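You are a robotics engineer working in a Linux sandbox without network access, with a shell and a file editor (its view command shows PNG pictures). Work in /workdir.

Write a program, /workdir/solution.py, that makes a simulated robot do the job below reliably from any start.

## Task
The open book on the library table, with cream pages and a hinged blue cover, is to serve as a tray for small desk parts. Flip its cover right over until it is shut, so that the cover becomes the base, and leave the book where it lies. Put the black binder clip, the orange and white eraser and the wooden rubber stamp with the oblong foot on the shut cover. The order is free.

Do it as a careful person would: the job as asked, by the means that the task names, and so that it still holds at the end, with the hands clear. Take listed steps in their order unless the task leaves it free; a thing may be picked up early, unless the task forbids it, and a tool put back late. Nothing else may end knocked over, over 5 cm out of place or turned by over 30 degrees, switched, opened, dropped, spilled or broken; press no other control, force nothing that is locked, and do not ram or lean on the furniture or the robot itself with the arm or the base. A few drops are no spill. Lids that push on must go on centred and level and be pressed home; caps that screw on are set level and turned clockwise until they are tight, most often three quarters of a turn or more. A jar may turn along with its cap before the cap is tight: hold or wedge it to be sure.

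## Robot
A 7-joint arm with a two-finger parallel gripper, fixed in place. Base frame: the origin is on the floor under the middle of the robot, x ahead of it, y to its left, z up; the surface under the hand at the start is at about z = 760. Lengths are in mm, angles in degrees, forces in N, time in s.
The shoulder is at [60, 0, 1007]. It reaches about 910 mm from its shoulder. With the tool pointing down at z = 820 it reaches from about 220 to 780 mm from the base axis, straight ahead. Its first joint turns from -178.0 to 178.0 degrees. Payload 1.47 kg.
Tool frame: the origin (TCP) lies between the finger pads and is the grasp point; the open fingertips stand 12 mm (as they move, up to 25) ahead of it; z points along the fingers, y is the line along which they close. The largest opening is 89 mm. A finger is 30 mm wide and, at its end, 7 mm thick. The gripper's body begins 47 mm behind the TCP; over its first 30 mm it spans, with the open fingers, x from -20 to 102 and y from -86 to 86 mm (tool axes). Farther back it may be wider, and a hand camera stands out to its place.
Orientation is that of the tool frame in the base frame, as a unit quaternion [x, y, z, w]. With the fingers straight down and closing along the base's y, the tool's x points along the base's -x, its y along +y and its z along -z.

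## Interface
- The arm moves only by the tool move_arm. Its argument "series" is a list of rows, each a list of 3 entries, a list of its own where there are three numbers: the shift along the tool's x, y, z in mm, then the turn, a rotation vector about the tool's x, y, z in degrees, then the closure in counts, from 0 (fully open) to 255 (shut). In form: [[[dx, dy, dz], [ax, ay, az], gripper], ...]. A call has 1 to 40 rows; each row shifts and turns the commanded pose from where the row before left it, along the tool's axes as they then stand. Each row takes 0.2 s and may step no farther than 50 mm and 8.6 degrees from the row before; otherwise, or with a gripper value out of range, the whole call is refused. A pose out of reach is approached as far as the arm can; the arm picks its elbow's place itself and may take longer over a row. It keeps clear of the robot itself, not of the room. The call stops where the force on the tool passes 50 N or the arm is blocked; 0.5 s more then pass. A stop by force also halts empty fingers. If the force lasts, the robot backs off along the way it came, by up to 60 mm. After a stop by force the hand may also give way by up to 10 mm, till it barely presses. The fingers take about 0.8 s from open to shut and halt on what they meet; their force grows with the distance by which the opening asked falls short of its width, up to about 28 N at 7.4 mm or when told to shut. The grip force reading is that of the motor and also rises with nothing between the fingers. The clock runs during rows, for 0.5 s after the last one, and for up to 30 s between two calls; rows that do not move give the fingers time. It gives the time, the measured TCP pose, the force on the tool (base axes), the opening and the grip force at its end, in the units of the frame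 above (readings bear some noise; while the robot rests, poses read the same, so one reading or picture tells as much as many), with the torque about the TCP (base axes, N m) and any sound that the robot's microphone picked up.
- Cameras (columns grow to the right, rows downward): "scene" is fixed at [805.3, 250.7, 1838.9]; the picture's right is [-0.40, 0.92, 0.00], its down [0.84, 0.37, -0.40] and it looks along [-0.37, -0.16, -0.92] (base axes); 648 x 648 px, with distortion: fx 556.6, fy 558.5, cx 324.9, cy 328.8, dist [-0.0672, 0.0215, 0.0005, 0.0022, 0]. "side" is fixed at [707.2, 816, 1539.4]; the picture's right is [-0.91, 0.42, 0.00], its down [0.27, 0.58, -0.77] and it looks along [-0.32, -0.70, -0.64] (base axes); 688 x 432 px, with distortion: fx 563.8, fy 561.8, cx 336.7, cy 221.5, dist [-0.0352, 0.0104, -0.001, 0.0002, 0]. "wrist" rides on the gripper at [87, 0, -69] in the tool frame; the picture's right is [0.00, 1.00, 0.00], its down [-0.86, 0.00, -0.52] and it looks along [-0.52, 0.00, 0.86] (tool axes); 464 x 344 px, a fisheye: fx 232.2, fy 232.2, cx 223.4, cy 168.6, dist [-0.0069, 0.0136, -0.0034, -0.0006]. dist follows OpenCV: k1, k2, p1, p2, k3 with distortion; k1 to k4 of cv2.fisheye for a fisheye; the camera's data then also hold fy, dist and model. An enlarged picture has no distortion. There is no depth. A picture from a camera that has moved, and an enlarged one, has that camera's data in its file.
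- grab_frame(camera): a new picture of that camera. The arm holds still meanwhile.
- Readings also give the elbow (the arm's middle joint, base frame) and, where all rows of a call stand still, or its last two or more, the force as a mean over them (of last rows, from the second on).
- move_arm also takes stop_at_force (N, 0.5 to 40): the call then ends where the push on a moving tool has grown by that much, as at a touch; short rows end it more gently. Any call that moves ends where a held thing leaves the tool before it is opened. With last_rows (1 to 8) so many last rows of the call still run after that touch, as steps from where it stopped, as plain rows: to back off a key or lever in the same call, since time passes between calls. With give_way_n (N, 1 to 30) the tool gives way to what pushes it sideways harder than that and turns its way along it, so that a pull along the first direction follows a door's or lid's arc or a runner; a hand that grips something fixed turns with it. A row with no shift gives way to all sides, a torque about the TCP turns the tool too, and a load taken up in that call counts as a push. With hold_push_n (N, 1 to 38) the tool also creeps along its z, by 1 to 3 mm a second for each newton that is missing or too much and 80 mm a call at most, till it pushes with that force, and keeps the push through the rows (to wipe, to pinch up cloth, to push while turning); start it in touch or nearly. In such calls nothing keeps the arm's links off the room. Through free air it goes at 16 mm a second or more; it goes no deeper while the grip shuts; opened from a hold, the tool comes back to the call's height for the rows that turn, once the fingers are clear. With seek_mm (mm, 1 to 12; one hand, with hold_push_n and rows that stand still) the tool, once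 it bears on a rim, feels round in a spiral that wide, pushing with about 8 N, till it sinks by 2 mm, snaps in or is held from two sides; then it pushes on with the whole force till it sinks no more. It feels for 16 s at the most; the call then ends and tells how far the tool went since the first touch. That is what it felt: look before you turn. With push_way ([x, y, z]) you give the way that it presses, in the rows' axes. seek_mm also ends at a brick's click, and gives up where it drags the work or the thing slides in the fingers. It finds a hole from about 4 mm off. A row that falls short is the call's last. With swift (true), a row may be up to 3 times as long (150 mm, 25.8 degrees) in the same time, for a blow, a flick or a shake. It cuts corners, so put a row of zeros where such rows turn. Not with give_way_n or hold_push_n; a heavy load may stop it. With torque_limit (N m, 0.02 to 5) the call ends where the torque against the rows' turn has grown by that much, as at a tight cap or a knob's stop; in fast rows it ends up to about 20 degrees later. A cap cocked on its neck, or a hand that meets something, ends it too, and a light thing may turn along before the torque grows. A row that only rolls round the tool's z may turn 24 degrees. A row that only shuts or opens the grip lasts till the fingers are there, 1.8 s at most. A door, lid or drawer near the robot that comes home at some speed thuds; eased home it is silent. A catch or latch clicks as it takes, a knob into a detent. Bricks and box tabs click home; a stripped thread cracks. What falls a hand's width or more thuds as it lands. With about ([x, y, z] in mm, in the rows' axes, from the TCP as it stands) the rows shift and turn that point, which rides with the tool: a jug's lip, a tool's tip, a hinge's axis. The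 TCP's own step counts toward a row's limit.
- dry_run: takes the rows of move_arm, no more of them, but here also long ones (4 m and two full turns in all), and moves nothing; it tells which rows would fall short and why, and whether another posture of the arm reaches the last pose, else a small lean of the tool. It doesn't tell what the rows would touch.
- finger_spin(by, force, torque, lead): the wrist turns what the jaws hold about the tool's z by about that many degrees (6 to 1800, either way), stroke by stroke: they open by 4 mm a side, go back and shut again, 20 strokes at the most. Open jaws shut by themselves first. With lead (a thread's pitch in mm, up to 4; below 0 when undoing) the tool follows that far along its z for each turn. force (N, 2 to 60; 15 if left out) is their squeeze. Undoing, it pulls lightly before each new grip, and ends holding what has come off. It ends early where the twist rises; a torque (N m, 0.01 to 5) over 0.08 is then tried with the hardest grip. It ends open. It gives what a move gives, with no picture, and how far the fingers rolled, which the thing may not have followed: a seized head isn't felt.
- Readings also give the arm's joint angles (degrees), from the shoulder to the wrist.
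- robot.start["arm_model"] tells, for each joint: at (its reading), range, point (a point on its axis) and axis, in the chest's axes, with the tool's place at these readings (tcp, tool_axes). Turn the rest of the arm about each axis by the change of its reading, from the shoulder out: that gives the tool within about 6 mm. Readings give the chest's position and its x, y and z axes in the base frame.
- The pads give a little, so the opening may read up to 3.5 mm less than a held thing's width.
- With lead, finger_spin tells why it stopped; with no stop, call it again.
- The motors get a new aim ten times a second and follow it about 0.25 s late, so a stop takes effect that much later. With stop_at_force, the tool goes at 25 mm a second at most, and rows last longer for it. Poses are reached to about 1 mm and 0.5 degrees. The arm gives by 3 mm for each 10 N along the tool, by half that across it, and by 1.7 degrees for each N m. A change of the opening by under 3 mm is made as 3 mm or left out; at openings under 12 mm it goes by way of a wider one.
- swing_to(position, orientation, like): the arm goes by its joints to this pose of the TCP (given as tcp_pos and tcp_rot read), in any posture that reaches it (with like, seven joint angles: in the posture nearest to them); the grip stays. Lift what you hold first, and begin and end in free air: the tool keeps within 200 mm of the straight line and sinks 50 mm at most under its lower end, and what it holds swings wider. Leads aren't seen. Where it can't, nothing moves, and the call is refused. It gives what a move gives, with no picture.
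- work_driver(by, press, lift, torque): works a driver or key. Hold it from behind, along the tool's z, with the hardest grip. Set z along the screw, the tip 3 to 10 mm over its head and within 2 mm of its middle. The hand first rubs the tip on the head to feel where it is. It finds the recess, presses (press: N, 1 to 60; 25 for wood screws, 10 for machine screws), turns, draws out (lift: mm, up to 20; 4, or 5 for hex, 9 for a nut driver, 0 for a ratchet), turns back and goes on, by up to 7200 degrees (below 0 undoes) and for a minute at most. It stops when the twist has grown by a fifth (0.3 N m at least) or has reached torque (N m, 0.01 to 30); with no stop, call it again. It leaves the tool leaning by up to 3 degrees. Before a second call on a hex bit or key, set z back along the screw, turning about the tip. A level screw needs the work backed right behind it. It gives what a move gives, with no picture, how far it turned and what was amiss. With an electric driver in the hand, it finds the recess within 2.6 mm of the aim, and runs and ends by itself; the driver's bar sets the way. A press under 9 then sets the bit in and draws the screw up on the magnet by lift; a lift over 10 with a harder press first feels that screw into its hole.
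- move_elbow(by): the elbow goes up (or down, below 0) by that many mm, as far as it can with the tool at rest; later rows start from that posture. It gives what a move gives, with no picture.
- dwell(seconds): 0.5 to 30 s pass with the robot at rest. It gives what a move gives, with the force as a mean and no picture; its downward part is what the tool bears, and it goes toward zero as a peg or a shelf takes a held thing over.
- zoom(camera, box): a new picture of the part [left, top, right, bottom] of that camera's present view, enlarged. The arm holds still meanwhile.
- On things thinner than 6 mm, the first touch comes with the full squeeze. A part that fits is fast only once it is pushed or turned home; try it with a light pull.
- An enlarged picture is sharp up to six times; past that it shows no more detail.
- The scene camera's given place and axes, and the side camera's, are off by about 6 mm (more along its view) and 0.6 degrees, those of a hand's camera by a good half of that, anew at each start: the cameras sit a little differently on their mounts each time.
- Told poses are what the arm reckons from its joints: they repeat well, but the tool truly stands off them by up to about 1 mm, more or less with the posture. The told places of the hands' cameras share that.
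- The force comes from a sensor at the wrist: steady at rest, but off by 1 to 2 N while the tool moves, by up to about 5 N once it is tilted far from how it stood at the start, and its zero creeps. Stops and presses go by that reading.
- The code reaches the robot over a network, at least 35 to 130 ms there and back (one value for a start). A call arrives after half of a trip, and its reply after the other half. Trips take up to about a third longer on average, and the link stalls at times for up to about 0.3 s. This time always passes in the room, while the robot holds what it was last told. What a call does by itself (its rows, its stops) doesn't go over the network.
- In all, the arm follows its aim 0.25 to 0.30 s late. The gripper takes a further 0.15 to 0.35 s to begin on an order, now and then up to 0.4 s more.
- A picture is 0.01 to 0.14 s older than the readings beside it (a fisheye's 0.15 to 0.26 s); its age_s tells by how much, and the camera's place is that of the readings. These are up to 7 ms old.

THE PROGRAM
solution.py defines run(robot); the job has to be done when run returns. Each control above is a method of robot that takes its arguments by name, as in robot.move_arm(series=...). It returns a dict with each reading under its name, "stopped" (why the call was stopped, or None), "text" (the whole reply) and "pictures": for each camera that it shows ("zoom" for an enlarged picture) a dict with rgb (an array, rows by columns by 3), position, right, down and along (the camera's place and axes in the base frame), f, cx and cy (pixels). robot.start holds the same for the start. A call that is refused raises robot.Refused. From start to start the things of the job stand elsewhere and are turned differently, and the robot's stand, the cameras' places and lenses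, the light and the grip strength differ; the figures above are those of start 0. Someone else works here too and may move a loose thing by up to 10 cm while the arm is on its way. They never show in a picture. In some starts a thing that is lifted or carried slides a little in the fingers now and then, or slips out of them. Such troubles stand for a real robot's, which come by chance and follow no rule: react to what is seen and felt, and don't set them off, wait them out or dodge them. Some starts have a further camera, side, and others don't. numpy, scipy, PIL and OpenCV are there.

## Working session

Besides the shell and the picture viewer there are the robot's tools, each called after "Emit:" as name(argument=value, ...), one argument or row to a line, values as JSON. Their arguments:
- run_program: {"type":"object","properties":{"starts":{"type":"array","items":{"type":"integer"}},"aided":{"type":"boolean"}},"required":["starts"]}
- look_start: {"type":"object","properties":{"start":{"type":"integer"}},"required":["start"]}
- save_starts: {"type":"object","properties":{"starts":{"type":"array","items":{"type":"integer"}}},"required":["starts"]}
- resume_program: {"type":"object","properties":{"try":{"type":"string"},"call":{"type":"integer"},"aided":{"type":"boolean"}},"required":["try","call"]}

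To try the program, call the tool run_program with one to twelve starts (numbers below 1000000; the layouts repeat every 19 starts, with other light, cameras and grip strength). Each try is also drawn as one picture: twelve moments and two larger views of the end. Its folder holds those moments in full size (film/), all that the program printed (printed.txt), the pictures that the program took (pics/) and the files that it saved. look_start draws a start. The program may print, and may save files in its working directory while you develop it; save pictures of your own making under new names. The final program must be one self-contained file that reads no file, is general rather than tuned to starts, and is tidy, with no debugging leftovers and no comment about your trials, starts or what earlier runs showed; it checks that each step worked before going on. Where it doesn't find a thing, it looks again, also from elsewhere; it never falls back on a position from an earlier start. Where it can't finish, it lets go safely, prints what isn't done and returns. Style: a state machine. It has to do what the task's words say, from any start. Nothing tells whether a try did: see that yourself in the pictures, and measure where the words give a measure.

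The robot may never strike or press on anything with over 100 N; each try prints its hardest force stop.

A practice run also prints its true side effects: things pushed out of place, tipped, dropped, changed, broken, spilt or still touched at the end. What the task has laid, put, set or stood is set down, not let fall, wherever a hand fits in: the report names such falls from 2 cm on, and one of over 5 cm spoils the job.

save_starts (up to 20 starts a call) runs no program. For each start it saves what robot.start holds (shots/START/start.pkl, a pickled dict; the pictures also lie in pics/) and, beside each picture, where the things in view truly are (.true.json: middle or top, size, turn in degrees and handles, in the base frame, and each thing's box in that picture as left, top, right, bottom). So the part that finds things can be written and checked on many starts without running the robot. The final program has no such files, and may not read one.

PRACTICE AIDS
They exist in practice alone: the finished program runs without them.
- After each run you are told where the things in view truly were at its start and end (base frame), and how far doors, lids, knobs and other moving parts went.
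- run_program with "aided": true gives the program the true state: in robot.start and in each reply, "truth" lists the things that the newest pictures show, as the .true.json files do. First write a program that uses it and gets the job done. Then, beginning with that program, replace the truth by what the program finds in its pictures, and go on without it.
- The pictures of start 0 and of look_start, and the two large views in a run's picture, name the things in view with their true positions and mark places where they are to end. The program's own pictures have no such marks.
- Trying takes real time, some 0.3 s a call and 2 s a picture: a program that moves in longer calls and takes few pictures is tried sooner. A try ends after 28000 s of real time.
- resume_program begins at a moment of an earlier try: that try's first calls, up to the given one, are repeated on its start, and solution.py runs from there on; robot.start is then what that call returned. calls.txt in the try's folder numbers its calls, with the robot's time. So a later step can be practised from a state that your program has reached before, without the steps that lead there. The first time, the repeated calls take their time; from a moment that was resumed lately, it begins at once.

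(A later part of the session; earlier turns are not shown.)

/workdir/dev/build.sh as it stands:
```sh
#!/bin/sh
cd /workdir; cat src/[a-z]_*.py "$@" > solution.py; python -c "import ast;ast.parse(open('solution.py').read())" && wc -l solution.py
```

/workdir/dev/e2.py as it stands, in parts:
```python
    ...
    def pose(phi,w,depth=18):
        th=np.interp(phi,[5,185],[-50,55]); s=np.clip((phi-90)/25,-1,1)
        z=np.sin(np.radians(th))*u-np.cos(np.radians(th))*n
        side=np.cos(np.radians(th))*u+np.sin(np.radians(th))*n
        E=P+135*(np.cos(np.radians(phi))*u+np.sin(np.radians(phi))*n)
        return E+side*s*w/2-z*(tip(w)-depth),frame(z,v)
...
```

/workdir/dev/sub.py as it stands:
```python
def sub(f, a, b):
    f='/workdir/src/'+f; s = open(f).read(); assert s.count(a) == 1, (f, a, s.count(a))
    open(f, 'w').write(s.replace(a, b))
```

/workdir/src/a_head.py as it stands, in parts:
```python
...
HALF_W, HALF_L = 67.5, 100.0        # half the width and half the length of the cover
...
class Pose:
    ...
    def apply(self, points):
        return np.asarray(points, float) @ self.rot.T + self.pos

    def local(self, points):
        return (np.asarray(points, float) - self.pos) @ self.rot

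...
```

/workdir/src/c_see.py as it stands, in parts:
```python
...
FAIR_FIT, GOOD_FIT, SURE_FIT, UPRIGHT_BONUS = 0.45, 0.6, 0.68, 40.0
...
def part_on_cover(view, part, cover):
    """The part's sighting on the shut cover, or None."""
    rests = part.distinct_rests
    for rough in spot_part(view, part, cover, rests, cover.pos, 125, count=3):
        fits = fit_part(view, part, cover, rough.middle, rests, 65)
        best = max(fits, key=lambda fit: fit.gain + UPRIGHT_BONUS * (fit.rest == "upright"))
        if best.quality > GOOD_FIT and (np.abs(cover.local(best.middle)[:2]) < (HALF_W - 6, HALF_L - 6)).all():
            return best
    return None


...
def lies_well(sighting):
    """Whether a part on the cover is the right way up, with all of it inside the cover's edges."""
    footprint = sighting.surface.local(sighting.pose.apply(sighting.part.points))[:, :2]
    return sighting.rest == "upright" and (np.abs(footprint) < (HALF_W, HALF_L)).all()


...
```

```bash
cd /workdir && cat src/d_hand.py src/e_plan.py
```

```text
# ---------------------------------------------------------------- the hand and its reach

WRIST_BEHIND_TCP, WRIST_OFFSET, ROLL_LIMIT = 247.0, 76.0, 140.0
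UPPER_ARM, FOREARM, FOREARM_KINK, ARM_STRETCH = 298.0, 351.0, 12.7, 636.0


def fingertip(opening):
    """How far the fingertips stand ahead of the TCP; the fingers swing on links 55 mm long."""
    return np.sqrt(55.0**2 - (opening / 2 - 9) ** 2) - 30


def hand_pieces(opening):
    """Convex pieces of the hand in the tool's frame: fingers, knuckles and body."""
    tip, inner = fingertip(opening), opening / 2
    pieces = [np.vstack([corners((-20, 30), (-52, 52), [-47]), corners((-38, 38), (-52, 52), [-150])])]
    for s in (-1, 1):
        pieces.append(np.vstack([corners((-15, 15), (s * inner, s * (inner + 7)), [tip]),
                                 corners((-15, 15), (s * inner, s * (inner + 14)), (tip - 11, tip - 45))]))
        pieces.append(np.vstack([corners((-14, 14), (s * inner, s * (inner + 17)), [tip - 38]),
                                 corners((-12, 12), [s * (54 + 0.37 * opening)], [-42 - 0.3 * opening]),
                                 corners((-12, 12), (s * inner / 2, s * 52), [-60])]))
    return pieces


@lru_cache
def hand_points(opening):
    """The whole hand, with its camera, the box on its other side and the wrist, as points in the tool's frame."""
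    camera = np.array([(x, y, z) for x, z in ((30, -110), (76, -78), (98, -66), (110, -88)) for y in (-14, 14)])
    box, wrist = corners((-55, -30), (-20, 20), (-84, -120)), corners((-42, 42), (-42, 42), (-160, -290))
    return cloud(hand_pieces(opening) + [camera, box, wrist])


def outward(point):
    return unit((point - SHOULDER) * (1, 1, 0))


def aimed(pos, z, roll=0.0):
    """The tool pose that points along z; at a roll of 0 the last joint is mid-range."""
    return Pose(pos, turn(z, roll) @ frame(z, outward(pos - WRIST_BEHIND_TCP * unit(z))))


def roll_of(tool):
    x, y, _ = tool.rot[:, 0] @ frame(tool.z, outward(tool.pos - WRIST_BEHIND_TCP * tool.z))
    return np.degrees(np.arctan2(y, x))


def wrist_of(tool):
    """Where the wrist is, from the shoulder."""
    behind = tool.pos - WRIST_BEHIND_TCP * tool.z - SHOULDER
    return behind - WRIST_OFFSET * unit(behind - (behind @ tool.z) * tool.z)


def overreach(tool):
    """How much (mm) the arm would have to stretch past its length; below 0 within reach."""
    return np.linalg.norm(wrist_of(tool)) - ARM_STRETCH


def wrist_bend(tool):
    """How far the tool is bent down from the line of the forearm; near 0 the wrist flips over."""
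    wrist = wrist_of(tool)
    reach = np.linalg.norm(wrist)
    droop = np.degrees(np.arccos(np.clip((reach**2 + FOREARM**2 - UPPER_ARM**2) / (2 * reach * FOREARM), -1, 1)))
    return 90 - angle_between(tool.z, turn(np.cross(UP, wrist), droop + FOREARM_KINK + 90) @ wrist)


def reachable(*tools):
    return all(overreach(t) <= 0 and abs(roll_of(t)) <= ROLL_LIMIT and wrist_bend(t) >= 14 for t in tools)


def between(start, goal, count):
    """Evenly spaced tool poses from start to goal; the last joint never passes its stop."""
    first, last = roll_of(start), roll_of(goal)
    return [aimed(start.pos + t * (goal.pos - start.pos), start.z + t * (goal.z - start.z),
                  first + t * (last - first)) for t in np.linspace(0, 1, count + 1)]


def viewpoint(target, distance, lean=12.0, sideways=0.0, roll=0.0):
    """A tool pose whose camera has the target in clear view; it leans out farther if it has to."""
    out = outward(target)
    for tilt in np.arange(lean, 70, 4):
        z = turn(out, sideways) @ turn(np.cross(out, UP), tilt) @ -UP
        rot = turn(z, roll) @ frame(z, out)
        sight = rot @ turn((0, 1, 0), -17) @ UP
        tool = Pose(target - sight * distance - rot @ CAMERA_IN_TOOL, rot)
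        if overreach(tool) < -10:
            break
    return tool


# ---------------------------------------------------------------- planning

@dataclass
class Block:
    """An obstacle: a box, grown sideways by a radius."""
    pose: Pose
    half: np.ndarray
    radius: float = 0.0

    @classmethod
    def around(cls, pose, points):
        low, high = points.min(0), points.max(0)
        return cls(pose @ level((low + high) / 2), (high - low) / 2)

    def gaps(self, points):
        """Distance of each point from the block; below 0 inside it."""
        q = np.abs(self.pose.local(points)) - self.half
        side = np.hypot(*np.maximum(q[:, :2], 0).T) + np.minimum(q[:, :2].max(1), 0) - self.radius
        return np.hypot(np.maximum(side, 0), np.maximum(q[:, 2], 0)) + np.minimum(np.maximum(side, q[:, 2]), 0)


FLAT_THINGS = Block(TABLE, np.array([2000.0, 2000.0, 15.0]))


def blocks_of(sighting):
    return [Block.around(sighting.pose, points) for _, points in sighting.part.pieces]


def clearance(points, blocks):
    return min((block.gaps(points).min() for block in blocks), default=np.inf)


class Tabletop:
    """A map of the table from the fixed camera: where it is bare, and how far its edge is."""

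    SCALE, RADIUS = 10.0, 1200
    PLANE = TABLE.shifted(SHOULDER * (1, 1, 0))

    def __init__(self):
        self.bare = self.inland = self.room = self.points = None

    def update(self, view):
        sheet = Sheet(view, self.PLANE, self.RADIUS, self.SCALE)
        wood = cv2.morphologyEx((sheet.colour("table") > 0.5).astype(np.uint8), cv2.MORPH_OPEN, np.ones((5, 5)))
        self.bare = wood if self.bare is None else self.bare | wood
        top = np.zeros_like(wood)
        if self.bare.any():
            fill(top, np.argwhere(self.bare)[:, ::-1], 1)
        self.inland, self.room = (cv2.distanceTransform(area, cv2.DIST_L2, 5) * self.SCALE for area in (top, self.bare))
        self.points = sheet.points

    def cell(self, point):
        col, row = ((self.PLANE.local(point)[:2] + self.RADIUS) / self.SCALE).round().astype(int)
        return row, col

    def is_inland(self, point):
        return self.inland[self.cell(point)] > 55

    def risk(self, point):
        """How unwise it is to carry a thing there: high up, near the edge or over other things."""
        inland, room = self.inland[self.cell(point)], self.room[self.cell(point)]
        return 3 + 10 * (room < inland) * ramp(room, 80, 20) + (point[2] - TABLE_Z) * np.exp(-inland / 90)

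    def handy_spots(self, near, count=3):
        """Roomy places on the bare table near a point, at a distance where the hand can tilt every way."""
        distance, way = (np.linalg.norm((self.points - point)[..., :2], axis=2) for point in (SHOULDER, near))
        merit, spots = np.minimum(self.room, 100) - 0.3 * np.abs(distance - 560) - 0.15 * way, []
        for _ in range(count):
            row, col = np.unravel_index(merit.argmax(), merit.shape)
            if self.room[row, col] > 55 and distance[row, col] < 750:
                spots.append(self.points[row, col])
            cv2.circle(merit, (int(col), int(row)), 9, -1e3, -1)
        return spots


def way_out(tool, shape, blocks):
    """The tool drawn back along its fingers as far as it takes for the shape to rise freely from there."""
    points = tool.apply(shape)

    def cost(back):
        shifts = [-b * tool.z for b in range(0, back, 15)] + [rise * UP - back * tool.z for rise in range(0, 200, 15)]
        return back / 10 + sum(max(0.0, 15 - clearance(points + shift, blocks)) ** 2 for shift in shifts)

    return tool.shifted(-min(range(0, 91, 15), key=cost) * tool.z)


def lowest_clear_height(tool, shape, blocks, need, floor):
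    """The height, down to the floor, to which the tool can sink from above with this clearance."""
    points, height = tool.apply(shape) - tool.pos[2] * UP, TABLE_Z + 400
    while height > floor and (spare := clearance(points + height * UP, blocks) - need) > 0:
        height -= max(spare, 2.0)
    return max(height, floor)


def plan_route(start, goal, shape, blocks, margin=25.0, tabletop=None):
    """Tool poses from start to goal that keep the shape (points in the tool's frame) off the blocks.

    With a map of the table, the route is one for carrying: it stays low and bends away from the edge.
    """
    first, last = way_out(start, shape, blocks), way_out(goal, shape, blocks)
    blocks = blocks + [FLAT_THINGS]
    length = np.linalg.norm((last.pos - first.pos)[:2])
    turning = max(first.degrees_from(last), abs(roll_of(last) - roll_of(first)))
    straight = between(first, last, int(max(length / 30, turning / 12)) + 2)
    share = np.linspace(0, 1, len(straight))
    ends = [clearance(tool.apply(shape), blocks) for tool in (first, last)]
    needs = np.minimum(margin, np.minimum(ends[0] + 0.4 * share * length, ends[1] + 0.4 * (1 - share) * length)) - 2
    sideways = np.cross(last.pos - first.pos, UP) / max(length, 1.0)
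    best = (np.inf, None)
    for bend in (0, -0.1, 0.1, -0.2, 0.2, -0.3, 0.3):
        path = [tool.shifted(sideways * 4 * bend * length * t * (1 - t)) for tool, t in zip(straight, share)]
        floors = np.array([min(first.pos[2], last.pos[2]) if tabletop else tool.pos[2] for tool in path])
        heights = np.array([lowest_clear_height(tool, shape, blocks, need, floor)
                            for tool, need, floor in zip(path, needs, floors)])
        raised = np.where(heights > floors, heights, 0)
        heights = np.maximum.reduce([heights, np.r_[first.pos[2], raised[:-1]], np.r_[raised[1:], last.pos[2]]])
        heights = np.max(heights - 1.5 * length * np.abs(share[:, None] - share), axis=1)
        path = [tool.shifted((height - tool.pos[2]) * UP) for tool, height in zip(path, heights)]
        cost = 1000 * max(0.0, *map(overreach, path))
        if tabletop:
            cost += sum(tabletop.risk(b.pos) * np.linalg.norm(b.pos - a.pos) for a, b in zip(path, path[1:]))
        best = min(best, (cost, path), key=lambda option: option[0])
        if cost == 0:
            break
    return [first, *best[1], last, goal]


CAGE_OPENING, CAGE_DEPTH = 44.0, 18.0


def plan_flip(cover):
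    """Tool poses that cage the open cover's fore-edge and carry it over: (before, arc, after), or None.

    The edge rides on the lower finger, passes to the other one at the top, and slides off at the end.
    """
    free = cover.rot[:, 0]
    for lean, shift, sign in product((12, 24, 36), (0, -25, -50), (1, -1)):
        hinge_line = cover.rot[:, 1] * np.sign(cover.rot[:, 1] @ outward(cover.pos))
        hinge = cover.pos - HALF_W * free + shift * hinge_line
        across = unit(np.cross(hinge_line, UP))
        across *= -np.sign(across @ free)
        normal = np.cross(across, hinge_line)
        normal *= np.sign(normal[2])

        def radial(angle):
            return np.cos(np.radians(angle)) * across + np.sin(np.radians(angle)) * normal

        def caging(angle):
            tilt = np.interp(angle, (6, 183), (-62, 55))
            closing = radial(tilt)
            z = np.cos(np.radians(lean)) * radial(tilt - 90) + np.sin(np.radians(lean)) * hinge_line
            offset = closing * np.clip((angle - 90) / 25, -1, 1) * CAGE_OPENING / 2
            pos = hinge + 2 * HALF_W * radial(angle) + offset - z * (fingertip(CAGE_OPENING) - CAGE_DEPTH)
            return Pose(pos, frame(z, sign * np.cross(closing, z)))

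        opened = np.degrees(np.arctan2(free @ normal, free @ across)) % 360
        arc = [caging(angle) for angle in np.linspace(opened + 4.5, 9, 46)]
        before = arc[0].shifted(55 * free)
        after = arc[-1].shifted(40 * across - 5 * normal)
        if reachable(before.shifted(60 * UP), before, *arc, after, after.shifted(80 * UP)):
            return before, arc, after
    return None


RETREAT = 55.0      # how far the fingers draw back from a part that they have let go


@dataclass
class Transfer:
    """How to take a part and where to let it go; held is the part's pose in the tool's frame."""
    source: Sighting
    width: float
    opening: float
    grip: Pose
    held: Pose
    release: Pose
    target: Sighting

    @property
    def hover(self):
        return self.grip.shifted(-90 * self.grip.z)


def lowest(tool, points, surface):
    """The height over the surface of the lowest of these points in the tool's frame."""
    return surface.local(tool.apply(points))[:, 2].min()


def grip_options(sighting, tool_now):
    """The ways to grip a part within reach, as (cost, grip, tool pose), the cheapest first."""
    up, options = sighting.surface.z, []
    body = blocks_of(sighting)
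    for grip, sign in product(sighting.part.grips, (1, -1)):
        axis = sign * sighting.pose.rot @ grip.axis
        if abs(axis @ up) > 0.25:
            continue
        point, hand = sighting.pose.apply(grip.point), hand_points(grip.width)
        tips, palm = hand[hand[:, 2] > 0], hand[np.abs(hand[:, 2] + 50) < 20]
        askew = [(0, 0)] + ([] if sighting.part is STAMP else list(product((0, -6, 6, -12, 12), (0, -20, 20)))[1:])
        for (lean, skew), pitch in product(askew, range(-60, 61, 5)):
            y = turn(up, skew) @ axis
            rot = turn(y, pitch) @ frame(-up, np.cross(y, -up)) @ turn((1, 0, 0), lean)
            tool = Pose(point + rot[:, 2] * (19 - fingertip(grip.width)), rot)
            tool = tool.shifted(up * max(0.0, 1.5 - lowest(tool, tips, sighting.surface)))
            if (reachable(tool, tool.shifted(45 * UP), tool.shifted(-90 * tool.z))
                    and clearance(tool.apply(palm), body) > 0):
                cost = grip.cost + 0.5 * abs(pitch) + 1.5 * abs(lean) + 2 * abs(skew) + 0.03 * abs(roll_of(tool))
                options.append((cost + 0.06 * tool.degrees_from(tool_now), grip, tool))
    return sorted(options, key=lambda option: option[0])


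def crowding(tool, opening, surface, blocks):
    """A cost for how near the hand comes to things on its way in to this pose; infinite if it hits."""
    hand = hand_points(opening)
    if lowest(tool, hand[hand[:, 2] < -20], surface) < 12:
        return np.inf
    gap = clearance(np.vstack([tool.apply(hand) - back * tool.z for back in (0, 30, 60, 90)]), blocks)
    return np.inf if gap < 4 else 3 * max(0.0, 20 - gap)


def plan_transfer(sighting, targets, blocks_on, tool_now):
    """The cheapest way to bring a part to any of the (cost, sighting) targets, or None.

    blocks_on(surface) gives the obstacles for work on that surface.
    """
    at_source, at_target = blocks_on(sighting.surface), blocks_on(targets[0][1].surface)
    best, best_cost = None, np.inf
    for cost, grip, tool in grip_options(sighting, tool_now)[:400]:
        if cost + targets[0][0] >= best_cost:
            break
        openings = [min(WIDE_OPEN, grip.width + play) for play in (28, 16)]
        extra, opening = min((crowding(tool, o, sighting.surface, at_source) + 15 * k, o)
                             for k, o in enumerate(openings))
        held = tool.inverse() @ sighting.pose
        axis, point = held.rot @ grip.axis, held.apply(grip.point)
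        rot = shortest_turn(axis, (0, np.sign(axis[1]), 0)) @ held.rot
        held = Pose(point * (1, 0, 1) - rot @ grip.point, rot)
        for target_cost, target in targets:
            total = cost + extra + target_cost
            if total >= best_cost:
                break
            up, release = target.surface.z, target.pose @ held.inverse()
            if release.z @ up > -0.4:
                continue
            drop = max(0.0, 1 - lowest(release, hand_points(grip.width), target.surface))
            release = release.shifted(drop * up)
            if drop < 10 and reachable(release, release.shifted(50 * up), release.shifted(-RETREAT * release.z)):
                total += drop + 0.03 * abs(roll_of(release)) + 0.2 * angle_between(release.z, -up)
                total += crowding(release, openings[1], target.surface, at_target)
                if total < best_cost:
                    best, best_cost = Transfer(sighting, grip.width, opening, tool, held, release, target), total
    return best


def free_targets(part, rest, surface, poses, blocks):
    """Those of the (cost, pose) pairs where the part has room, as (cost, sighting), the cheapest first."""
    targets = []
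    outline = np.inf if surface is TABLE else np.array([HALF_W, HALF_L]) - 14
    for cost, pose in poses:
        gap = clearance(pose.apply(part.body), blocks)
        if gap > 6 and (np.abs(surface.local(pose.apply(part.points))[:, :2]) < outline).all():
            targets.append((cost + 2 * max(0.0, 18 - gap), Sighting(part, rest, surface, pose, 0.0, 0.0)))
    return sorted(targets, key=lambda target: target[0])


def on_cover(part, rest, cover):
    """Poses on the cover as (cost, pose): best in the part's own slot, and crosswise to the slope."""
    slot = part.slot * -np.sign(cover.rot[2, 1])
    return [(0.4 * abs(x) + 0.6 * abs(y - slot) + 25 * abs(np.sin(np.radians(yaw))), part.resting(rest, cover, x, y, yaw))
            for x, y, yaw in product((0, -24, 24), range(-70, 71, 14), range(0, 360, 30))]


def on_table(sighting, rest, spots):
    """Poses at these spots as (cost, pose): in the rest, or so near to it that the part falls into it."""
    part = sighting.part
    now, then = (np.array(part.rests[name][0], float) for name in (sighting.rest, rest))
    ups = [(0.0, then)]
    if rest != sighting.rest:
        ups += [(tilt, turn(np.cross(then, now), tilt) @ then) for tilt in (part.settles / 2, part.settles)]
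    return [(0.7 * tilt + 0.1 * np.linalg.norm((spot - sighting.middle)[:2]), part.touching(up, TABLE, *spot[:2], yaw))
            for spot, (tilt, up), yaw in product(spots, ups, range(0, 360, 20))]


def plan_next_move(sighting, cover, tabletop, blocks_on, tool_now):
    """The transfer that gets the part farthest toward standing on the cover, or None.

    A fallen part is first turned toward upright on the table. If that cannot be done as it lies, it
    is moved to a handier spot, with its top to one side of the arm.
    """
    part, rest = sighting.part, sighting.rest
    better = part.rests[rest][1]
    spots = tabletop.handy_spots(sighting.middle)
    here = [sighting.middle] if sighting.surface is TABLE and tabletop.is_inland(sighting.middle) else []
    choices = []
    if better is None or sighting.surface is not TABLE:
        choices.append((better or rest, cover, on_cover(part, better or rest, cover)))
    if better is not None:
        choices.append((better, TABLE, on_table(sighting, better, here + spots)))
    if sighting.surface is TABLE:
        elsewhere = [spot for spot in spots if np.linalg.norm(spot - sighting.middle) > 80]
        top = part.rests[better or rest][0]
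        choices.append((rest, TABLE, [(cost + 100 * abs(pose.rot @ top @ outward(pose.pos)), pose)
                                      for cost, pose in on_table(sighting, rest, elsewhere)]))
    for goal, surface, poses in choices:
        targets = free_targets(part, goal, surface, poses, blocks_on(surface))
        transfer = targets and plan_transfer(sighting, targets, blocks_on, tool_now)
        if transfer:
            return transfer
    return None


def plan_push(sighting, tabletop, blocks):
    """Poses (start, end) of the shut fingers that slide a hemmed-in part toward the open, or None."""
    body, hand = sighting.pose.apply(sighting.part.body), hand_points(0)
    leans = [-UP] + [turn(UP, bearing) @ turn((1, 0, 0), lean) @ -UP
                     for bearing, lean in product(range(0, 360, 30), (25, 45, 62))]
    hemmed, options = clearance(body, blocks), []
    for heading, length in product(range(0, 360, 15), (45, 90)):
        way = turn(UP, heading)[:, 0]
        room = clearance(body + length * way, blocks)
        if (room < hemmed + 8 or clearance(body + 20 * way, blocks) < hemmed - 2
                or not tabletop.is_inland(sighting.middle + length * way)):
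            continue
        tip = sighting.middle + (((body - sighting.middle) @ way).min() - 22) * way
        for z, x in product(leans, (way, -way, np.cross(way, UP), np.cross(UP, way))):
            start = Pose(tip - fingertip(0) * z, frame(z, x))
            start = start.shifted((2.5 - lowest(start, hand, TABLE)) * UP)
            options.append((0.3 * angle_between(z, -UP) - min(room, 60), start, start.shifted((length + 10) * way)))
    for _, start, end in sorted(options, key=lambda option: option[0]):
        if (reachable(*(tool.shifted(-back * tool.z) for tool in (start, end) for back in (90, 0)))
                and crowding(start, 0, TABLE, blocks + blocks_of(sighting)) < np.inf
                and all(crowding(tool, 0, TABLE, blocks) < 45 for tool in between(start, end, 3))):
            return start, end
    return None
```

```bash
cd /workdir && cat src/f_robot.py; cat dev/hook.py dev/x2.py dev/tr.sh dev/sub.py dev/show.py; ls runs | tail -30
```

```text
# ---------------------------------------------------------------- the robot

FREE_AIR_Z = TABLE_Z + 350


class Mishap(Exception):
    """A step did not go as planned."""


class Slip(Mishap):
    """The held part left the fingers."""


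class Arm:
    """Moves the tool through poses given in the base frame, and checks that it gets there."""

    def __init__(self, robot):
        self.robot, self.reading, self.closure, self.holding = robot, robot.start, 0, False

    @property
    def tool(self):
        return Pose(np.array(self.reading["tcp_pos"], float), Rotation.from_quat(self.reading["tcp_rot"]).as_matrix())

    @property
    def opening(self):
        return float(np.clip(self.reading["opening"], 0, WIDE_OPEN))

    @property
    def shape(self):
        return hand_points(round(self.opening))

    def take(self, reading):
        """Take in the reply to a move; returns why the move was stopped, or None."""
        self.reading, stopped = reading, reading["stopped"]
        if self.holding and (self.opening < 5 or "left the tool" in (stopped or "")):
            self.holding = False
            raise Slip("the part slipped out of the fingers")
        return stopped

    def run_rows(self, rows, **options):
        """Run the rows; returns why they were stopped, or None."""
        for first in range(0, len(rows), 40):
            stopped = self.take(self.robot.move_arm(series=rows[first:first + 40], **options))
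            if stopped:
                return stopped
        return None

    def rows_through(self, poses, step):
        rows, last = [], self.tool
        for goal in poses:
            if goal.close_to(last, 0.5, 0.3):
                continue
            count = int(max(np.linalg.norm(goal.pos - last.pos) / step, goal.degrees_from(last) / 7)) + 1
            path = between(last, goal, count)
            while max(a.degrees_from(b) for a, b in zip(path, path[1:])) > 8:
                path = between(last, goal, len(path))
            for a, b in zip(path, path[1:]):
                turning = Rotation.from_matrix(a.rot.T @ b.rot).as_rotvec(degrees=True)
                rows.append([a.local(b.pos).tolist(), turning.tolist(), self.closure])
            last = goal
        return rows

    def check_arrival(self, goal):
        if not self.tool.close_to(goal, 5, 3):
            raise Mishap("the arm fell short of its goal")

    def move(self, *poses, step=45.0):
        """Go through free air."""
        stopped = self.run_rows(self.rows_through(poses, step))
        if stopped:
            raise Mishap(stopped)
        self.check_arrival(poses[-1])

    def feel(self, goal, force, step=5.0):
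        """Go slowly toward the goal; returns whether the tool touched something on the way."""
        if self.run_rows(self.rows_through([goal], step), stop_at_force=force):
            return True
        self.check_arrival(goal)
        return False

    def jaws(self, opening):
        self.holding, self.closure = False, int(np.clip(round(255 * (1 - opening / WIDE_OPEN)), 0, 255))
        if abs(self.opening - opening) > 1:
            self.run_rows([[[0, 0, 0], [0, 0, 0], self.closure]])

    def rise(self, height):
        """Go straight up to this height, as far as the arm can."""
        if self.tool.pos[2] < height:
            self.run_rows(self.rows_through([self.tool.shifted((height - self.tool.pos[2]) * UP)], 30))

    def back_off(self, distance):
        """Draw the fingers straight back, as far as the arm can."""
        self.run_rows(self.rows_through([self.tool.shifted(-distance * self.tool.z)], 15))

    @property
    def twisted(self):
        """Whether the elbow or the wrist has wandered so far that a joint may run into its stop."""
        _, _, upper_arm, _, forearm, bend, _ = self.reading["joint angles"]
        return abs(upper_arm) > 30 or abs(forearm) > 100 or bend < 0

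    def take_working_posture(self):
        """Rise into free air and point down, with the elbow up and the last joint mid-range."""
        self.rise(FREE_AIR_Z)
        x, y, _ = out = outward(self.tool.pos)
        goal = aimed(self.tool.pos - max(0.0, (self.tool.pos - SHOULDER) @ out - 500) * out, -UP)
        try:
            self.take(self.robot.swing_to(position=goal.pos.tolist(),
                                          orientation=Rotation.from_matrix(goal.rot).as_quat().tolist(),
                                          like=[float(np.degrees(np.arctan2(y, x))), 0, 0, 90, 0, 90, 0]))
        except self.robot.Refused:
            self.take(self.robot.move_elbow(by=200))
            twist = self.reading["joint angles"][6]
            count = int(abs(twist) / 20) + 1
            self.run_rows([[[0, 0, 0], [0, 0, -twist / count], self.closure]] * count)


class Eyes:
    """Takes pictures; keeps each camera's table colour and the hand camera's mounting error."""

    def __init__(self, robot, arm):
        self.robot, self.arm = robot, arm
        self.fixed = [camera for camera in ("scene", "side") if camera in robot.start["pictures"]]
        self.table_colours = {}
        self.mount_error = np.zeros(6)

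    def view(self, camera, picture):
        table = self.table_colours.get(camera, USUAL_TABLE_COLOUR)
        if camera != "wrist":
            return View(picture, table)
        tool = self.arm.tool
        return View(picture, table, [tool.apply(p) for p in hand_pieces(self.arm.opening)], self.mount_error)

    def look(self, camera="wrist"):
        picture = self.robot.grab_frame(camera=camera)["pictures"][camera]
        colour, known = table_colour(picture["rgb"]), self.table_colours.get(camera)
        if colour is not None and (known is None or (np.abs(colour - known)[:2] < 0.2).all()):
            self.table_colours[camera] = colour
        return self.view(camera, picture)

    def close_up(self, wide, point, radius):
        """An enlarged view round the point; the wide view itself if the point lies outside it."""
        facing = Pose(point, frame(point - wide.eye, wide.camera.rot[:, 0]))
        box = wide.box_around(facing.apply(corners((-radius, radius), (-radius, radius), [0])))
        if box is None:
            return wide
        return self.view("wrist", self.robot.zoom(camera="wrist", box=box)["pictures"]["zoom"])




# ======================= dev hook (not in the final file)
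import pickle, time, traceback
LOG = []; LINES = []; TRUTH = {}
def say(*a): LINES.append(' '.join(str(x) for x in a))
def r1(v): return np.round(np.asarray(v, float), 1).tolist()
class Spy:
    def __init__(s, robot): s.r = robot; s.start = robot.start; s.Refused = robot.Refused; s.tag = ''; s.n = 0; s.note(robot.start); s.job = None
    def note(s, rep):
        t = rep.get('truth') or []
        TRUTH.update({x['name']: x for x in t}); return t
    def __getattr__(s, name):
        def call(**k):
            rep = getattr(s.r, name)(**k); t = s.note(rep); s.n += 1
            a = s.job.arm
            if name in ('grab_frame', 'zoom'):
                pic = rep['pictures']['zoom' if name == 'zoom' else k['camera']]
                tag = s.tag + (' zoom' if name == 'zoom' else '') if k['camera'] == 'wrist' else k['camera']
                LOG.append((tag, pic, t, a.opening, a.tool.pos, a.tool.rot, s.job.eyes.mount_error.copy()))
            else:
                odd = [l for l in rep['text'].split('\n') if 'heard' in l or 'short' in l or 'sound' in l]
                say('   call', s.n, name, len(k.get('series', [])), rep.get('time_s'), rep.get('tcp_pos'), 'F', rep.get('ft_force'), 'w', rep.get('opening'), 'q', [round(x) for x in rep['joint angles']], rep['stopped'] or '', odd or '')
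            return rep
        return call
def wrap_state(name):
    f = getattr(Job, name)
    def g(self):
        self.robot.tag = name + (' ' + self.part.name if self.part and name != 'inspect' else ''); t0 = time.process_time()
        say('>>', self.robot.tag, 'call', self.robot.n, 'pic', len(LOG)); SEQ.append(name[:2] if name[0] != 'f' else name[0] + name[5])
        try: return f(self)
        finally:
            say('   cpu', round(time.process_time() - t0, 1))
            if name in ('find_book', 'calibrate', 'inspect') and self.cover and 'book cover' in TRUTH:
                say('   cover err', r1(self.cover.pos - TRUTH['book cover']['centre']), 'shut', self.shut, 'mount', r1(self.eyes.mount_error), 'tin', self.tin and (r1(self.tin[0]), round(self.tin[1])), [p.name for p in self.placed])
            if name == 'aim' and self.transfer:
                t = self.transfer
                say('   plan w', t.width, t.opening, 'tilt', round(angle_between(t.grip.z, -UP)), 'roll', round(roll_of(t.grip)), round(roll_of(t.release)), 'over', round(overreach(t.grip)), '->', t.target.rest, r1(t.target.surface.local(t.target.middle)))
    setattr(Job, name, g)
SEQ = []
for _s in State:
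    if _s is not State.END: wrap_state(_s.name.lower())
_fit_part = fit_part
def fit_part(view, part, surface, near, rests, radius=75.0, scale=0.5):
    f = _fit_part(view, part, surface, near, rests, radius, scale)
    if scale == 0.5 and f:
        t = TRUTH.get(part.name)
        say('   fit', part.name, f[0].rest, f'q{f[0].quality:.2f}', r1(f[0].middle), [(x.rest[:6], round(x.gain)) for x in f[:3]], t and ('err', r1(f[0].middle - t['centre']), 'tilt', t['tilt']))
    return f
_fit_cover = fit_cover
def fit_cover(view, colour, guess):
    q, p = _fit_cover(view, colour, guess); t = TRUTH.get('book cover')
    say('   fit_cover', colour, round(q, 2), r1(p.pos - guess.pos), t and r1(p.pos - t['centre']))
    return q, p
_fit_mount = fit_mount
def fit_mount(shots):
    r = _fit_mount(shots); say('   mount resid', round(r[2], 2)); return r
def run(robot):
    spy = Spy(robot); job = Job(spy); spy.job = job
    try:
        globals().get('experiment', Job.run)(job)
    except Exception:
        print(traceback.format_exc()[-900:])
    finally:
        print(' '.join(SEQ))
        pickle.dump([(a, dict(b, rgb=cv2.imencode('.jpg', b['rgb'][..., ::-1], [cv2.IMWRITE_JPEG_QUALITY, 97])[1]), *c) for a, b, *c in LOG], open('log.pkl', 'wb')); open('lines.txt', 'w').write('\n'.join(LINES) + '\n')


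# experiment: let each part go at a random moment of its first carry, to exercise the recovery
def experiment(job):
    rng = np.random.default_rng(int(abs(job.arm.tool.pos.sum() * 10)) + SEED)
    done = set(); spy = job.robot; real_move = spy.__getattr__('move_arm')
    def move_arm(series, **k):
        if spy.tag.startswith('carry') and job.part not in done and len(series) > 4:
            done.add(job.part)
            j = len(series) - int(rng.integers(3, 9))
            rows = [[a, b, c if i < j - 1 else int(max(0, 255 * (1 - (job.transfer.width + 22) / 89)))] for i, (a, b, c) in enumerate(series[:j + 3])]
            rep = dict(real_move(series=rows, **k)); rep['stopped'] = 'the held thing left the tool'
            job.arm.reading = rep
            p = job.arm.tool @ job.transfer.held
            spy.__getattr__('dwell')(seconds=1.5); spy.__getattr__('grab_frame')(camera='scene'); t = TRUTH.get(job.part.name)
            msg = f"drop {job.part.name[:6]} row {j}/{len(series)} at {np.round(p.pos).tolist()} yaw {round(np.degrees(np.arctan2(p.rot[1,0],p.rot[0,0])))} -> {t['centre']} yaw {t['yaw'] + (90 if job.part is CLIP else 0)} tilt {t['tilt']}"
            print(msg); say('   ' + msg)
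            return rep
        return real_move(series=series, **k)
    spy.move_arm = move_arm
    job.run()
SEED = 1
FROM = 0.75
#!/bin/sh
# compact trace: tr.sh RUN [start pattern] [lines]
sed -E 's/F \[[^]]*\]//; s/q \[[^]]*\]//; s/; the commanded pose.*//; s/changed by as much as was asked//' /workdir/runs/$1/lines.txt | grep -vE "cpu|move_arm 1 |mount|fit_cover" | awk "/${2:-.}/{f=1} f" | head -${3:-60} | cut -c1-200
def sub(f, a, b):
    f='/workdir/src/'+f; s = open(f).read(); assert s.count(a) == 1, (f, a, s.count(a))
    open(f, 'w').write(s.replace(a, b))
import pickle,cv2,numpy as np,sys
def show(items,cols=3,name='/workdir/pics/c3_a.png',w=464):
    out=[]
    for f,idx in items:
        L=pickle.load(open(f'/workdir/runs/{f}/log.pkl','rb'))
        if isinstance(idx,str): idx=[i for i,l in enumerate(L) if l[0]==idx]
        for k in idx:
            i=L[k][1]['rgb']; i=i if i.ndim==3 else cv2.imdecode(i,1)[...,::-1]; s=w/max(i.shape[:2]); i=cv2.resize(i,None,fx=s,fy=s,interpolation=cv2.INTER_AREA); c=np.zeros((w,w,3),np.uint8); c[:i.shape[0],:i.shape[1]]=i[:w,:w]
            cv2.putText(c,f'{k} {L[k][0]}',(3,15),0,0.5,(255,255,0)); out.append(c)
    while len(out)%cols: out.append(out[0]*0)
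    cv2.imwrite(name,np.vstack([np.hstack(out[k:k+cols]) for k in range(0,len(out),cols)])[...,::-1])
if __name__=='__main__':
    a=sys.argv[1:]; show([(f,eval(i) if i[0]=='[' else i) for f,i in zip(a[::2],a[1::2])])
018_start43
019_start44
019_start45
019_start46
020_start47
020_start48
020_start49
021_start50
021_start51
021_start52
021_start53
021_start54
021_start55
021_start56
021_start57
021_start58
021_start59
021_start60
021_start67
022_start61
022_start62
022_start63
022_start64
022_start65
022_start66
023_start61
023_start62
023_start64
023_start65
023_start66
```

```bash
cd /workdir/dev && python - <<'E'
from sub import sub
sub('c_see.py','''        if best.quality > GOOD_FIT and (np.abs(cover.local(best.middle)[:2]) < (HALF_W - 6, HALF_L - 6)).all():
            return best
''','''        past_edge = (np.abs(cover.local(best.middle)[:2]) - (HALF_W, HALF_L)).max()
        if past_edge < 8 and best.quality > (GOOD_FIT if past_edge < -6 else SURE_FIT):
            return best
''')
sub('c_see.py','''    """Whether a part on the cover is the right way up, with all of it inside the cover's edges."""
    footprint = sighting.surface.local(sighting.pose.apply(sighting.part.points))[:, :2]
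    return sighting.rest == "upright" and (np.abs(footprint) < (HALF_W, HALF_L)).all()
''','''    """Whether a part on the cover is the right way up, with no more than a corner past the cover's edges."""
    footprint = sighting.surface.local(sighting.pose.apply(sighting.part.points))[:, :2]
    return sighting.rest == "upright" and (np.abs(footprint) < (HALF_W + 5, HALF_L + 5)).all()
''')
E
cd /workdir && dev/build.sh dev/hook.py dev/x2.py
```

```text
1719 solution.py
```

Emit:
run_program(
  starts=[61,62,64,65],
  aided=true,
)

```text
start 61: the program ran to its end; ended at 702 s after 363 calls; force stops 0; side effects: none; picture: runs/024_start61/film.png
truly, at the start (base frame, mm): book cover middle [354.0, 410.0, 883.0], turned to 185.0 degrees (shut 0.0, open 185.0); binder clip middle [660.0, 148.0, 768.0], turned -168.0 degrees; eraser middle [671.0, -49.0, 766.0], turned -98.0 degrees; rubber stamp middle [816.0, -1.0, 799.0], turned 6.0 degrees
truly, at the end (base frame, mm): book cover middle [451.0, 314.0, 882.0], turned to -0.0 degrees (shut 0.0, open 185.0); binder clip middle [414.0, 276.0, 902.0], turned -135.0 degrees; eraser middle [621.0, 44.0, 766.0], turned 170.0 degrees; rubber stamp middle [459.0, 318.0, 921.0], turned -46.0 degrees; book middle [446.0, 315.0, 869.0], turned -46.0 degrees; lid middle [408.0, 302.0, 847.0], turned -45.0 degrees; biscuit tin middle [408.0, 302.0, 802.0], turned -45.0 degrees
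truly, parts that move: book cover turns from 0 (shut) to 185 (open) degrees: 185 at the start, -0 to 185 on the way, -0 at the end; kitchen scale tare button slides from 0 (shut) to 2 (open) mm: -0 at the start, -0 to -0 on the way, -0 at the end; kettle switch turns from 0 (shut) to 14 (open) degrees: 0 at the start, 0 to 0 on the way, 0 at the end
drop eraser row 27/33 at [538.0, 330.0, 886.0] yaw 146 -> [672.0, -48.0, 766.0] yaw -97.0 tilt 0
CARRY: the part slipped out of the fingers
GRIP: the eraser was not between the fingers
GRIP: the arm fell short of its goal
drop binder row 23/31 at [462.0, 281.0, 908.0] yaw 158 -> [612.0, 294.0, 768.0] yaw 5.0 tilt 0
CARRY: the part slipped out of the fingers
drop rubber row 11/19 at [614.0, 283.0, 877.0] yaw -31 -> [676.0, 336.0, 776.0] yaw -15.0 tilt 89
CARRY: the part slipped out of the fingers
Not done: the eraser is not upright on the cover
pr fb ca sh in fp ai ai gr ca re in fp ai ai gr ca se fp ai ai gr ca se fp ai ai gr ca se fp ai ai gr ca se fp ai ai gr ca se fp ai ai gr ca se fp ai ai gr ca se fp ai ai gr re in fp ai ai gr ca se fp ai ai gr ca se fp ai ai gr ca se fp in fp ai ai gr ca re in fp ai ai gr ca se in fp ai ai gr ca re in fp ai ai gr ca se fp ai ai gr ca se fp ai ai gr ca se fp ai ai gr ca se in

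start 62: the program ran to its end; ended at 378 s after 232 calls; force stops 0; side effects: stamp was dropped, not set down; binder clip was let fall 2 cm into its place; rubber stamp was let fall 8 cm into its place; picture: runs/024_start62/film.png
truly, at the start (base frame, mm): book cover middle [354.0, 410.0, 883.0], turned to 185.0 degrees (shut 0.0, open 185.0); binder clip middle [568.0, -36.0, 768.0], turned -38.0 degrees; eraser middle [662.0, 46.0, 766.0], turned 142.0 degrees; rubber stamp middle [870.0, -92.0, 799.0], turned 1.0 degrees
truly, at the end (base frame, mm): book cover middle [451.0, 314.0, 882.0], turned to -0.0 degrees (shut 0.0, open 185.0); binder clip middle [470.0, 267.0, 891.0], turned -126.0 degrees; eraser middle [491.0, 355.0, 878.0], turned 134.0 degrees; rubber stamp middle [619.0, 281.0, 782.0], turned -60.0 degrees; book middle [446.0, 315.0, 869.0], turned -46.0 degrees; lid middle [408.0, 302.0, 847.0], turned -45.0 degrees; biscuit tin middle [408.0, 302.0, 802.0], turned -45.0 degrees; index card middle [764.0, 170.0, 761.0], turned -49.0 degrees
truly, parts that move: book cover turns from 0 (shut) to 185 (open) degrees: 185 at the start, -0 to 185 on the way, -0 at the end; left table drawer slides from 0 (shut) to 281 (open) mm: 0 at the start, 0 to 0 on the way, 0 at the end; kitchen scale tare button slides from 0 (shut) to 2 (open) mm: -0 at the start, -0 to -0 on the way, -0 at the end; kettle switch turns from 0 (shut) to 14 (open) degrees: 0 at the start, 0 to 0 on the way, 0 at the end
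drop eraser row 8/16 at [588.0, 252.0, 877.0] yaw 137 -> [609.0, 216.0, 766.0] yaw 139.0 tilt 0
CARRY: the part slipped out of the fingers
drop binder row 19/22 at [417.0, 279.0, 917.0] yaw -46 -> [470.0, 267.0, 891.0] yaw -36.0 tilt 12
CARRY: the part slipped out of the fingers
drop rubber row 17/23 at [558.0, 314.0, 897.0] yaw 142 -> [769.0, 324.0, 782.0] yaw -160.0 tilt 108
CARRY: the part slipped out of the fingers
Not done: the rubber stamp is not upright on the cover
pr fb ca sh in fp ai ai gr ca re in fp ai ai gr ca se in fp ai ai gr ca re in fp ai ai gr ca re in fp ai ai gr ca se fp ai fp ai fp ai fp ai fp ai fp ai fp ai fp ai fp ai fp ai fp in

start 64: the program ran to its end; ended at 608 s after 309 calls; force stops 0; side effects: eraser tipped; eraser was dropped, not set down; eraser was let fall 7 cm into its place; picture: runs/024_start64/film.png
truly, at the start (base frame, mm): book cover middle [354.0, 410.0, 883.0], turned to 185.0 degrees (shut 0.0, open 185.0); binder clip middle [508.0, 40.0, 768.0], turned -174.0 degrees; eraser middle [806.0, 7.0, 766.0], turned 87.0 degrees; rubber stamp middle [706.0, -139.0, 799.0], turned -103.0 degrees; book middle [446.0, 316.0, 870.0], turned -45.0 degrees; lid middle [408.0, 302.0, 848.0], turned -45.0 degrees
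truly, at the end (base frame, mm): 
truly, parts that move: book cover turns from 0 (shut) to 185 (open) degrees: 185 at the start, -0 to 185 on the way, -0 at the end; kitchen scale tare button slides from 0 (shut) to 2 (open) mm: -0 at the start, -0 to -0 on the way, -0 at the end; kettle switch turns from 0 (shut) to 14 (open) degrees: 0 at the start, 0 to 0 on the way, 0 at the end; kettle lid turns from 0 (shut) to 82 (open) degrees: -0 at the start, -0 to -0 on the way, -0 at the end
drop eraser row 14/20 at [550.0, 297.0, 889.0] yaw 125 -> [583.0, 241.0, 771.0] yaw 94.0 tilt 90
CARRY: the part slipped out of the fingers
GRIP: the eraser was not between the fingers
GRIP: the eraser was not between the fingers
drop binder row 27/31 at [426.0, 275.0, 916.0] yaw 139 -> [508.0, 40.0, 768.0] yaw -84.0 tilt 0
CARRY: the part slipped out of the fingers
drop rubber row 16/22 at [554.0, 278.0, 892.0] yaw 125 -> [706.0, -139.0, 799.0] yaw -103.0 tilt 0
CARRY: the part slipped out of the fingers
Not done: the eraser is not upright on the cover
pr fb ca sh in fp ai ai gr ca re in fp ai ai gr ca se fp ai ai gr ca se fp ai ai gr fp ai ai gr fp ai pu fp ai ai ai gr ca se in fp ai ai gr ca se fp ai ai gr ca se fp ai ai gr ca se fp ai ai gr ca se fp ai ai gr ca se fp in fp ai ai gr ca re in fp ai ai gr ca re in fp ai ai gr ca se fp ai ai gr ca se in

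start 65: the program ran to its end; ended at 350 s after 215 calls; force stops 0; side effects: eraser tipped; field notes was pushed out of place; binder clip was dropped, not set down; eraser was dropped, not set down; binder clip was let fall 13 cm into its place; eraser was let fall 7 cm into its place; picture: runs/024_start65/film.png
truly, at the start (base frame, mm): book cover middle [319.0, 446.0, 883.0], turned to 185.0 degrees (shut 0.0, open 185.0); binder clip middle [705.0, -6.0, 768.0], turned -41.0 degrees; eraser middle [582.0, 270.0, 766.0], turned -112.0 degrees; rubber stamp middle [586.0, -81.0, 799.0], turned 128.0 degrees
truly, at the end (base frame, mm): book cover middle [481.0, 463.0, 833.0], turned to -0.0 degrees (shut 0.0, open 185.0); binder clip middle [589.0, 413.0, 768.0], turned -165.0 degrees; eraser middle [578.0, 512.0, 771.0], turned 153.0 degrees; rubber stamp middle [553.0, 341.0, 782.0], turned 112.0 degrees
truly, parts that move: book cover turns from 0 (shut) to 185 (open) degrees: 185 at the start, -0 to 185 on the way, -0 at the end; kitchen scale tare button slides from 0 (shut) to 2 (open) mm: -0 at the start, -0 to -0 on the way, -0 at the end; kettle switch turns from 0 (shut) to 14 (open) degrees: 0 at the start, 0 to 0 on the way, 0 at the end; desk lamp switch slides from 0 (shut) to 2 (open) mm: -0 at the start, -0 to -0 on the way, -0 at the end
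drop eraser row 17/25 at [493.0, 373.0, 891.0] yaw 158 -> [516.0, 362.0, 869.0] yaw 163.0 tilt 12
CARRY: the part slipped out of the fingers
GRIP: the binder clip was not between the fingers
drop binder row 17/22 at [438.0, 293.0, 915.0] yaw -37 -> [554.0, 240.0, 768.0] yaw -13.0 tilt 0
CARRY: the part slipped out of the fingers
drop rubber row 17/20 at [421.0, 351.0, 911.0] yaw 134 -> [549.0, 364.0, 776.0] yaw 144.0 tilt 89
CARRY: the part slipped out of the fingers
SET_DOWN: the rubber stamp met something too early
RECOVER: the rubber stamp met something too early
RECOVER: the rubber stamp met something too early
Not done: the rubber stamp is not upright on the cover
pr fb ca sh in fp ai ai gr ca re in fp ai ai gr ca se in fp ai ai gr fp ai ai gr ca re in fp ai ai gr ca se in fp ai ai gr ca re in fp ai ai gr ca se re re re in fb
```

```bash
cd /workdir && dev/tr.sh 024_start65 "drop rubber" 70
```

```text
   drop rubber row 17/20 at [421.0, 351.0, 911.0] yaw 134 -> [549.0, 364.0, 776.0] yaw 144.0 tilt 89
>> recover rubber stamp call 146 pic 65
   call 147 move_arm 4 241.5 [443.6, 364.4, 1029.5]  w 0.0   
>> inspect call 147 pic 65
   call 148 move_arm 14 245.1 [385.9, 320.3, 1140.4]  w 0.0   
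   fit binder clip upright q0.86 [380.5, 307.5, 906.9] [('uprigh', 727), ('back', 649), ('left s', 304)] ('err', [0.5, -2.5, 5.9], 'tilt', 12)
   fit rubber stamp short side q0.37 [526.9, 359.2, 886.6] [('short ', -51), ('label ', -69), ('uprigh', -167)] ('err', [-22.1, -4.8, 110.6], 'tilt', 89)
   fit rubber stamp short side q0.37 [525.2, 357.1, 887.2] [('short ', -56), ('label ', -78), ('uprigh', -166)] ('err', [-23.8, -6.9, 111.2], 'tilt', 89)
   fit eraser upright q0.90 [456.3, 386.3, 880.0] [('uprigh', 1555), ('left s', 1257), ('sleeve', 318)] ('err', [0.3, -1.7, 2.0], 'tilt', 12)
>> find_part rubber stamp call 152 pic 68
   call 153 move_arm 5 251.2 [484.7, 316.7, 1000.5]  w 88.8   
   fit rubber stamp label down q0.90 [548.5, 362.2, 775.7] [('label ', 2573), ('label ', 1347), ('short ', 1330)] ('err', [-0.5, -1.8, -0.3], 'tilt', 89)
>> aim rubber stamp call 155 pic 70
   call 157 move_arm 8 256.1 [571.6, 393.7, 877.6]  w 58.9   
   fit rubber stamp label down q0.82 [546.7, 359.0, 775.7] [('label ', 2357), ('label ', 1808), ('uprigh', 1171)] ('err', [-2.3, -5.0, -0.3], 'tilt', 89)
   plan w 31 59 tilt 10 roll -16 73 over -38 -> label down [560.0, 280.0, 15.7]
>> aim rubber stamp call 159 pic 72
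   call 160 move_arm 2 258.6 [569.1, 390.6, 876.2]  w 58.9   
   plan w 31 59 tilt 10 roll -16 73 over -42 -> label down [560.0, 280.0, 15.7]
>> grip rubber stamp call 160 pic 72
   call 161 move_arm 18 262.9 [559.5, 378.1, 787.5]  w 58.9   
>> carry rubber stamp call 163 pic 73
   call 164 move_arm 26 271.3 [574.6, 262.7, 813.6]  w 30.4   
>> set_down rubber stamp call 164 pic 73
   call 165 move_arm 27 272.5 [574.0, 261.9, 812.3]  w 30.4  stopped in row 3: the force on the tool 
   call 166 move_arm 26 273.8 [574.3, 262.3, 811.6]  w 30.4  stopped in row 3: the force on the tool 
>> recover rubber stamp call 166 pic 73
   call 167 move_arm 24 279.6 [563.1, 379.2, 831.3]  w 30.7   
   call 168 move_arm 39 281.7 [563.6, 379.5, 824.1]  w 30.7  stopped in row 7: the force on the tool 
   call 169 move_arm 34 283.1 [563.1, 378.9, 823.2]  w 30.7  stopped in row 4: the force on the tool 
>> recover rubber stamp call 169 pic 73
   call 170 move_arm 6 285.2 [562.1, 379.8, 828.8]  w 30.7   
   call 171 move_arm 37 287.6 [562.6, 378.8, 818.0]  w 30.7  stopped in row 9: the force on the tool 
   call 172 move_arm 30 289.6 [560.7, 378.7, 808.9]  w 30.7  stopped in row 7: the force on the tool 
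   call 173 move_arm 24 290.7 [560.7, 378.7, 808.8]  w 30.7  stopped in row 2: the force on the tool 
>> recover rubber stamp call 173 pic 73
   call 174 move_arm 17 291.8 [560.8, 378.9, 808.6]  w 30.7  stopped in row 2: the force on the tool 
   call 176 move_arm 4 294.8 [565.3, 387.8, 862.6]  w 47.2   
>> inspect call 176 pic 73
   call 177 move_arm 9 297.5 [384.3, 319.4, 1139.9]  w 47.2   
>> find_book rubber stamp call 181 pic 76
   call 182 move_arm 2 301.9 [386.1, 320.5, 1139.8]  w 88.8   
   call 187 move_arm 6 306.1 [433.2, 434.7, 1043.7]  w 88.8   
   call 192 move_arm 3 309.5 [455.9, 409.8, 1042.5]  w 88.8   
   call 196 move_arm 15 314.5 [543.0, -0.2, 1135.5]  w 88.8   
   call 198 move_arm 10 318.2 [478.2, 242.3, 1135.4]  w 88.8   
   call 200 move_arm 8 321.5 [439.1, 444.1, 1043.4]  w 88.8   
   call 204 move_arm 24 328.4 [478.0, -243.2, 1133.7]  w 88.8   
   call 206 swing_to 0 331.1 [478.6, -243.6, 1133.0]  w 88.8   
   call 207 move_arm 24 336.8 [299.5, 418.9, 1135.4]  w 88.8   
   call 209 swing_to 0 339.4 [299.7, 419.2, 1135.9]  w 88.8   
   call 210 move_arm 7 341.6 [466.1, 414.7, 1041.8]  w 88.8   
   call 214 move_arm 30 349.7 [301.0, -419.4, 1132.2]  w 88.8   
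```

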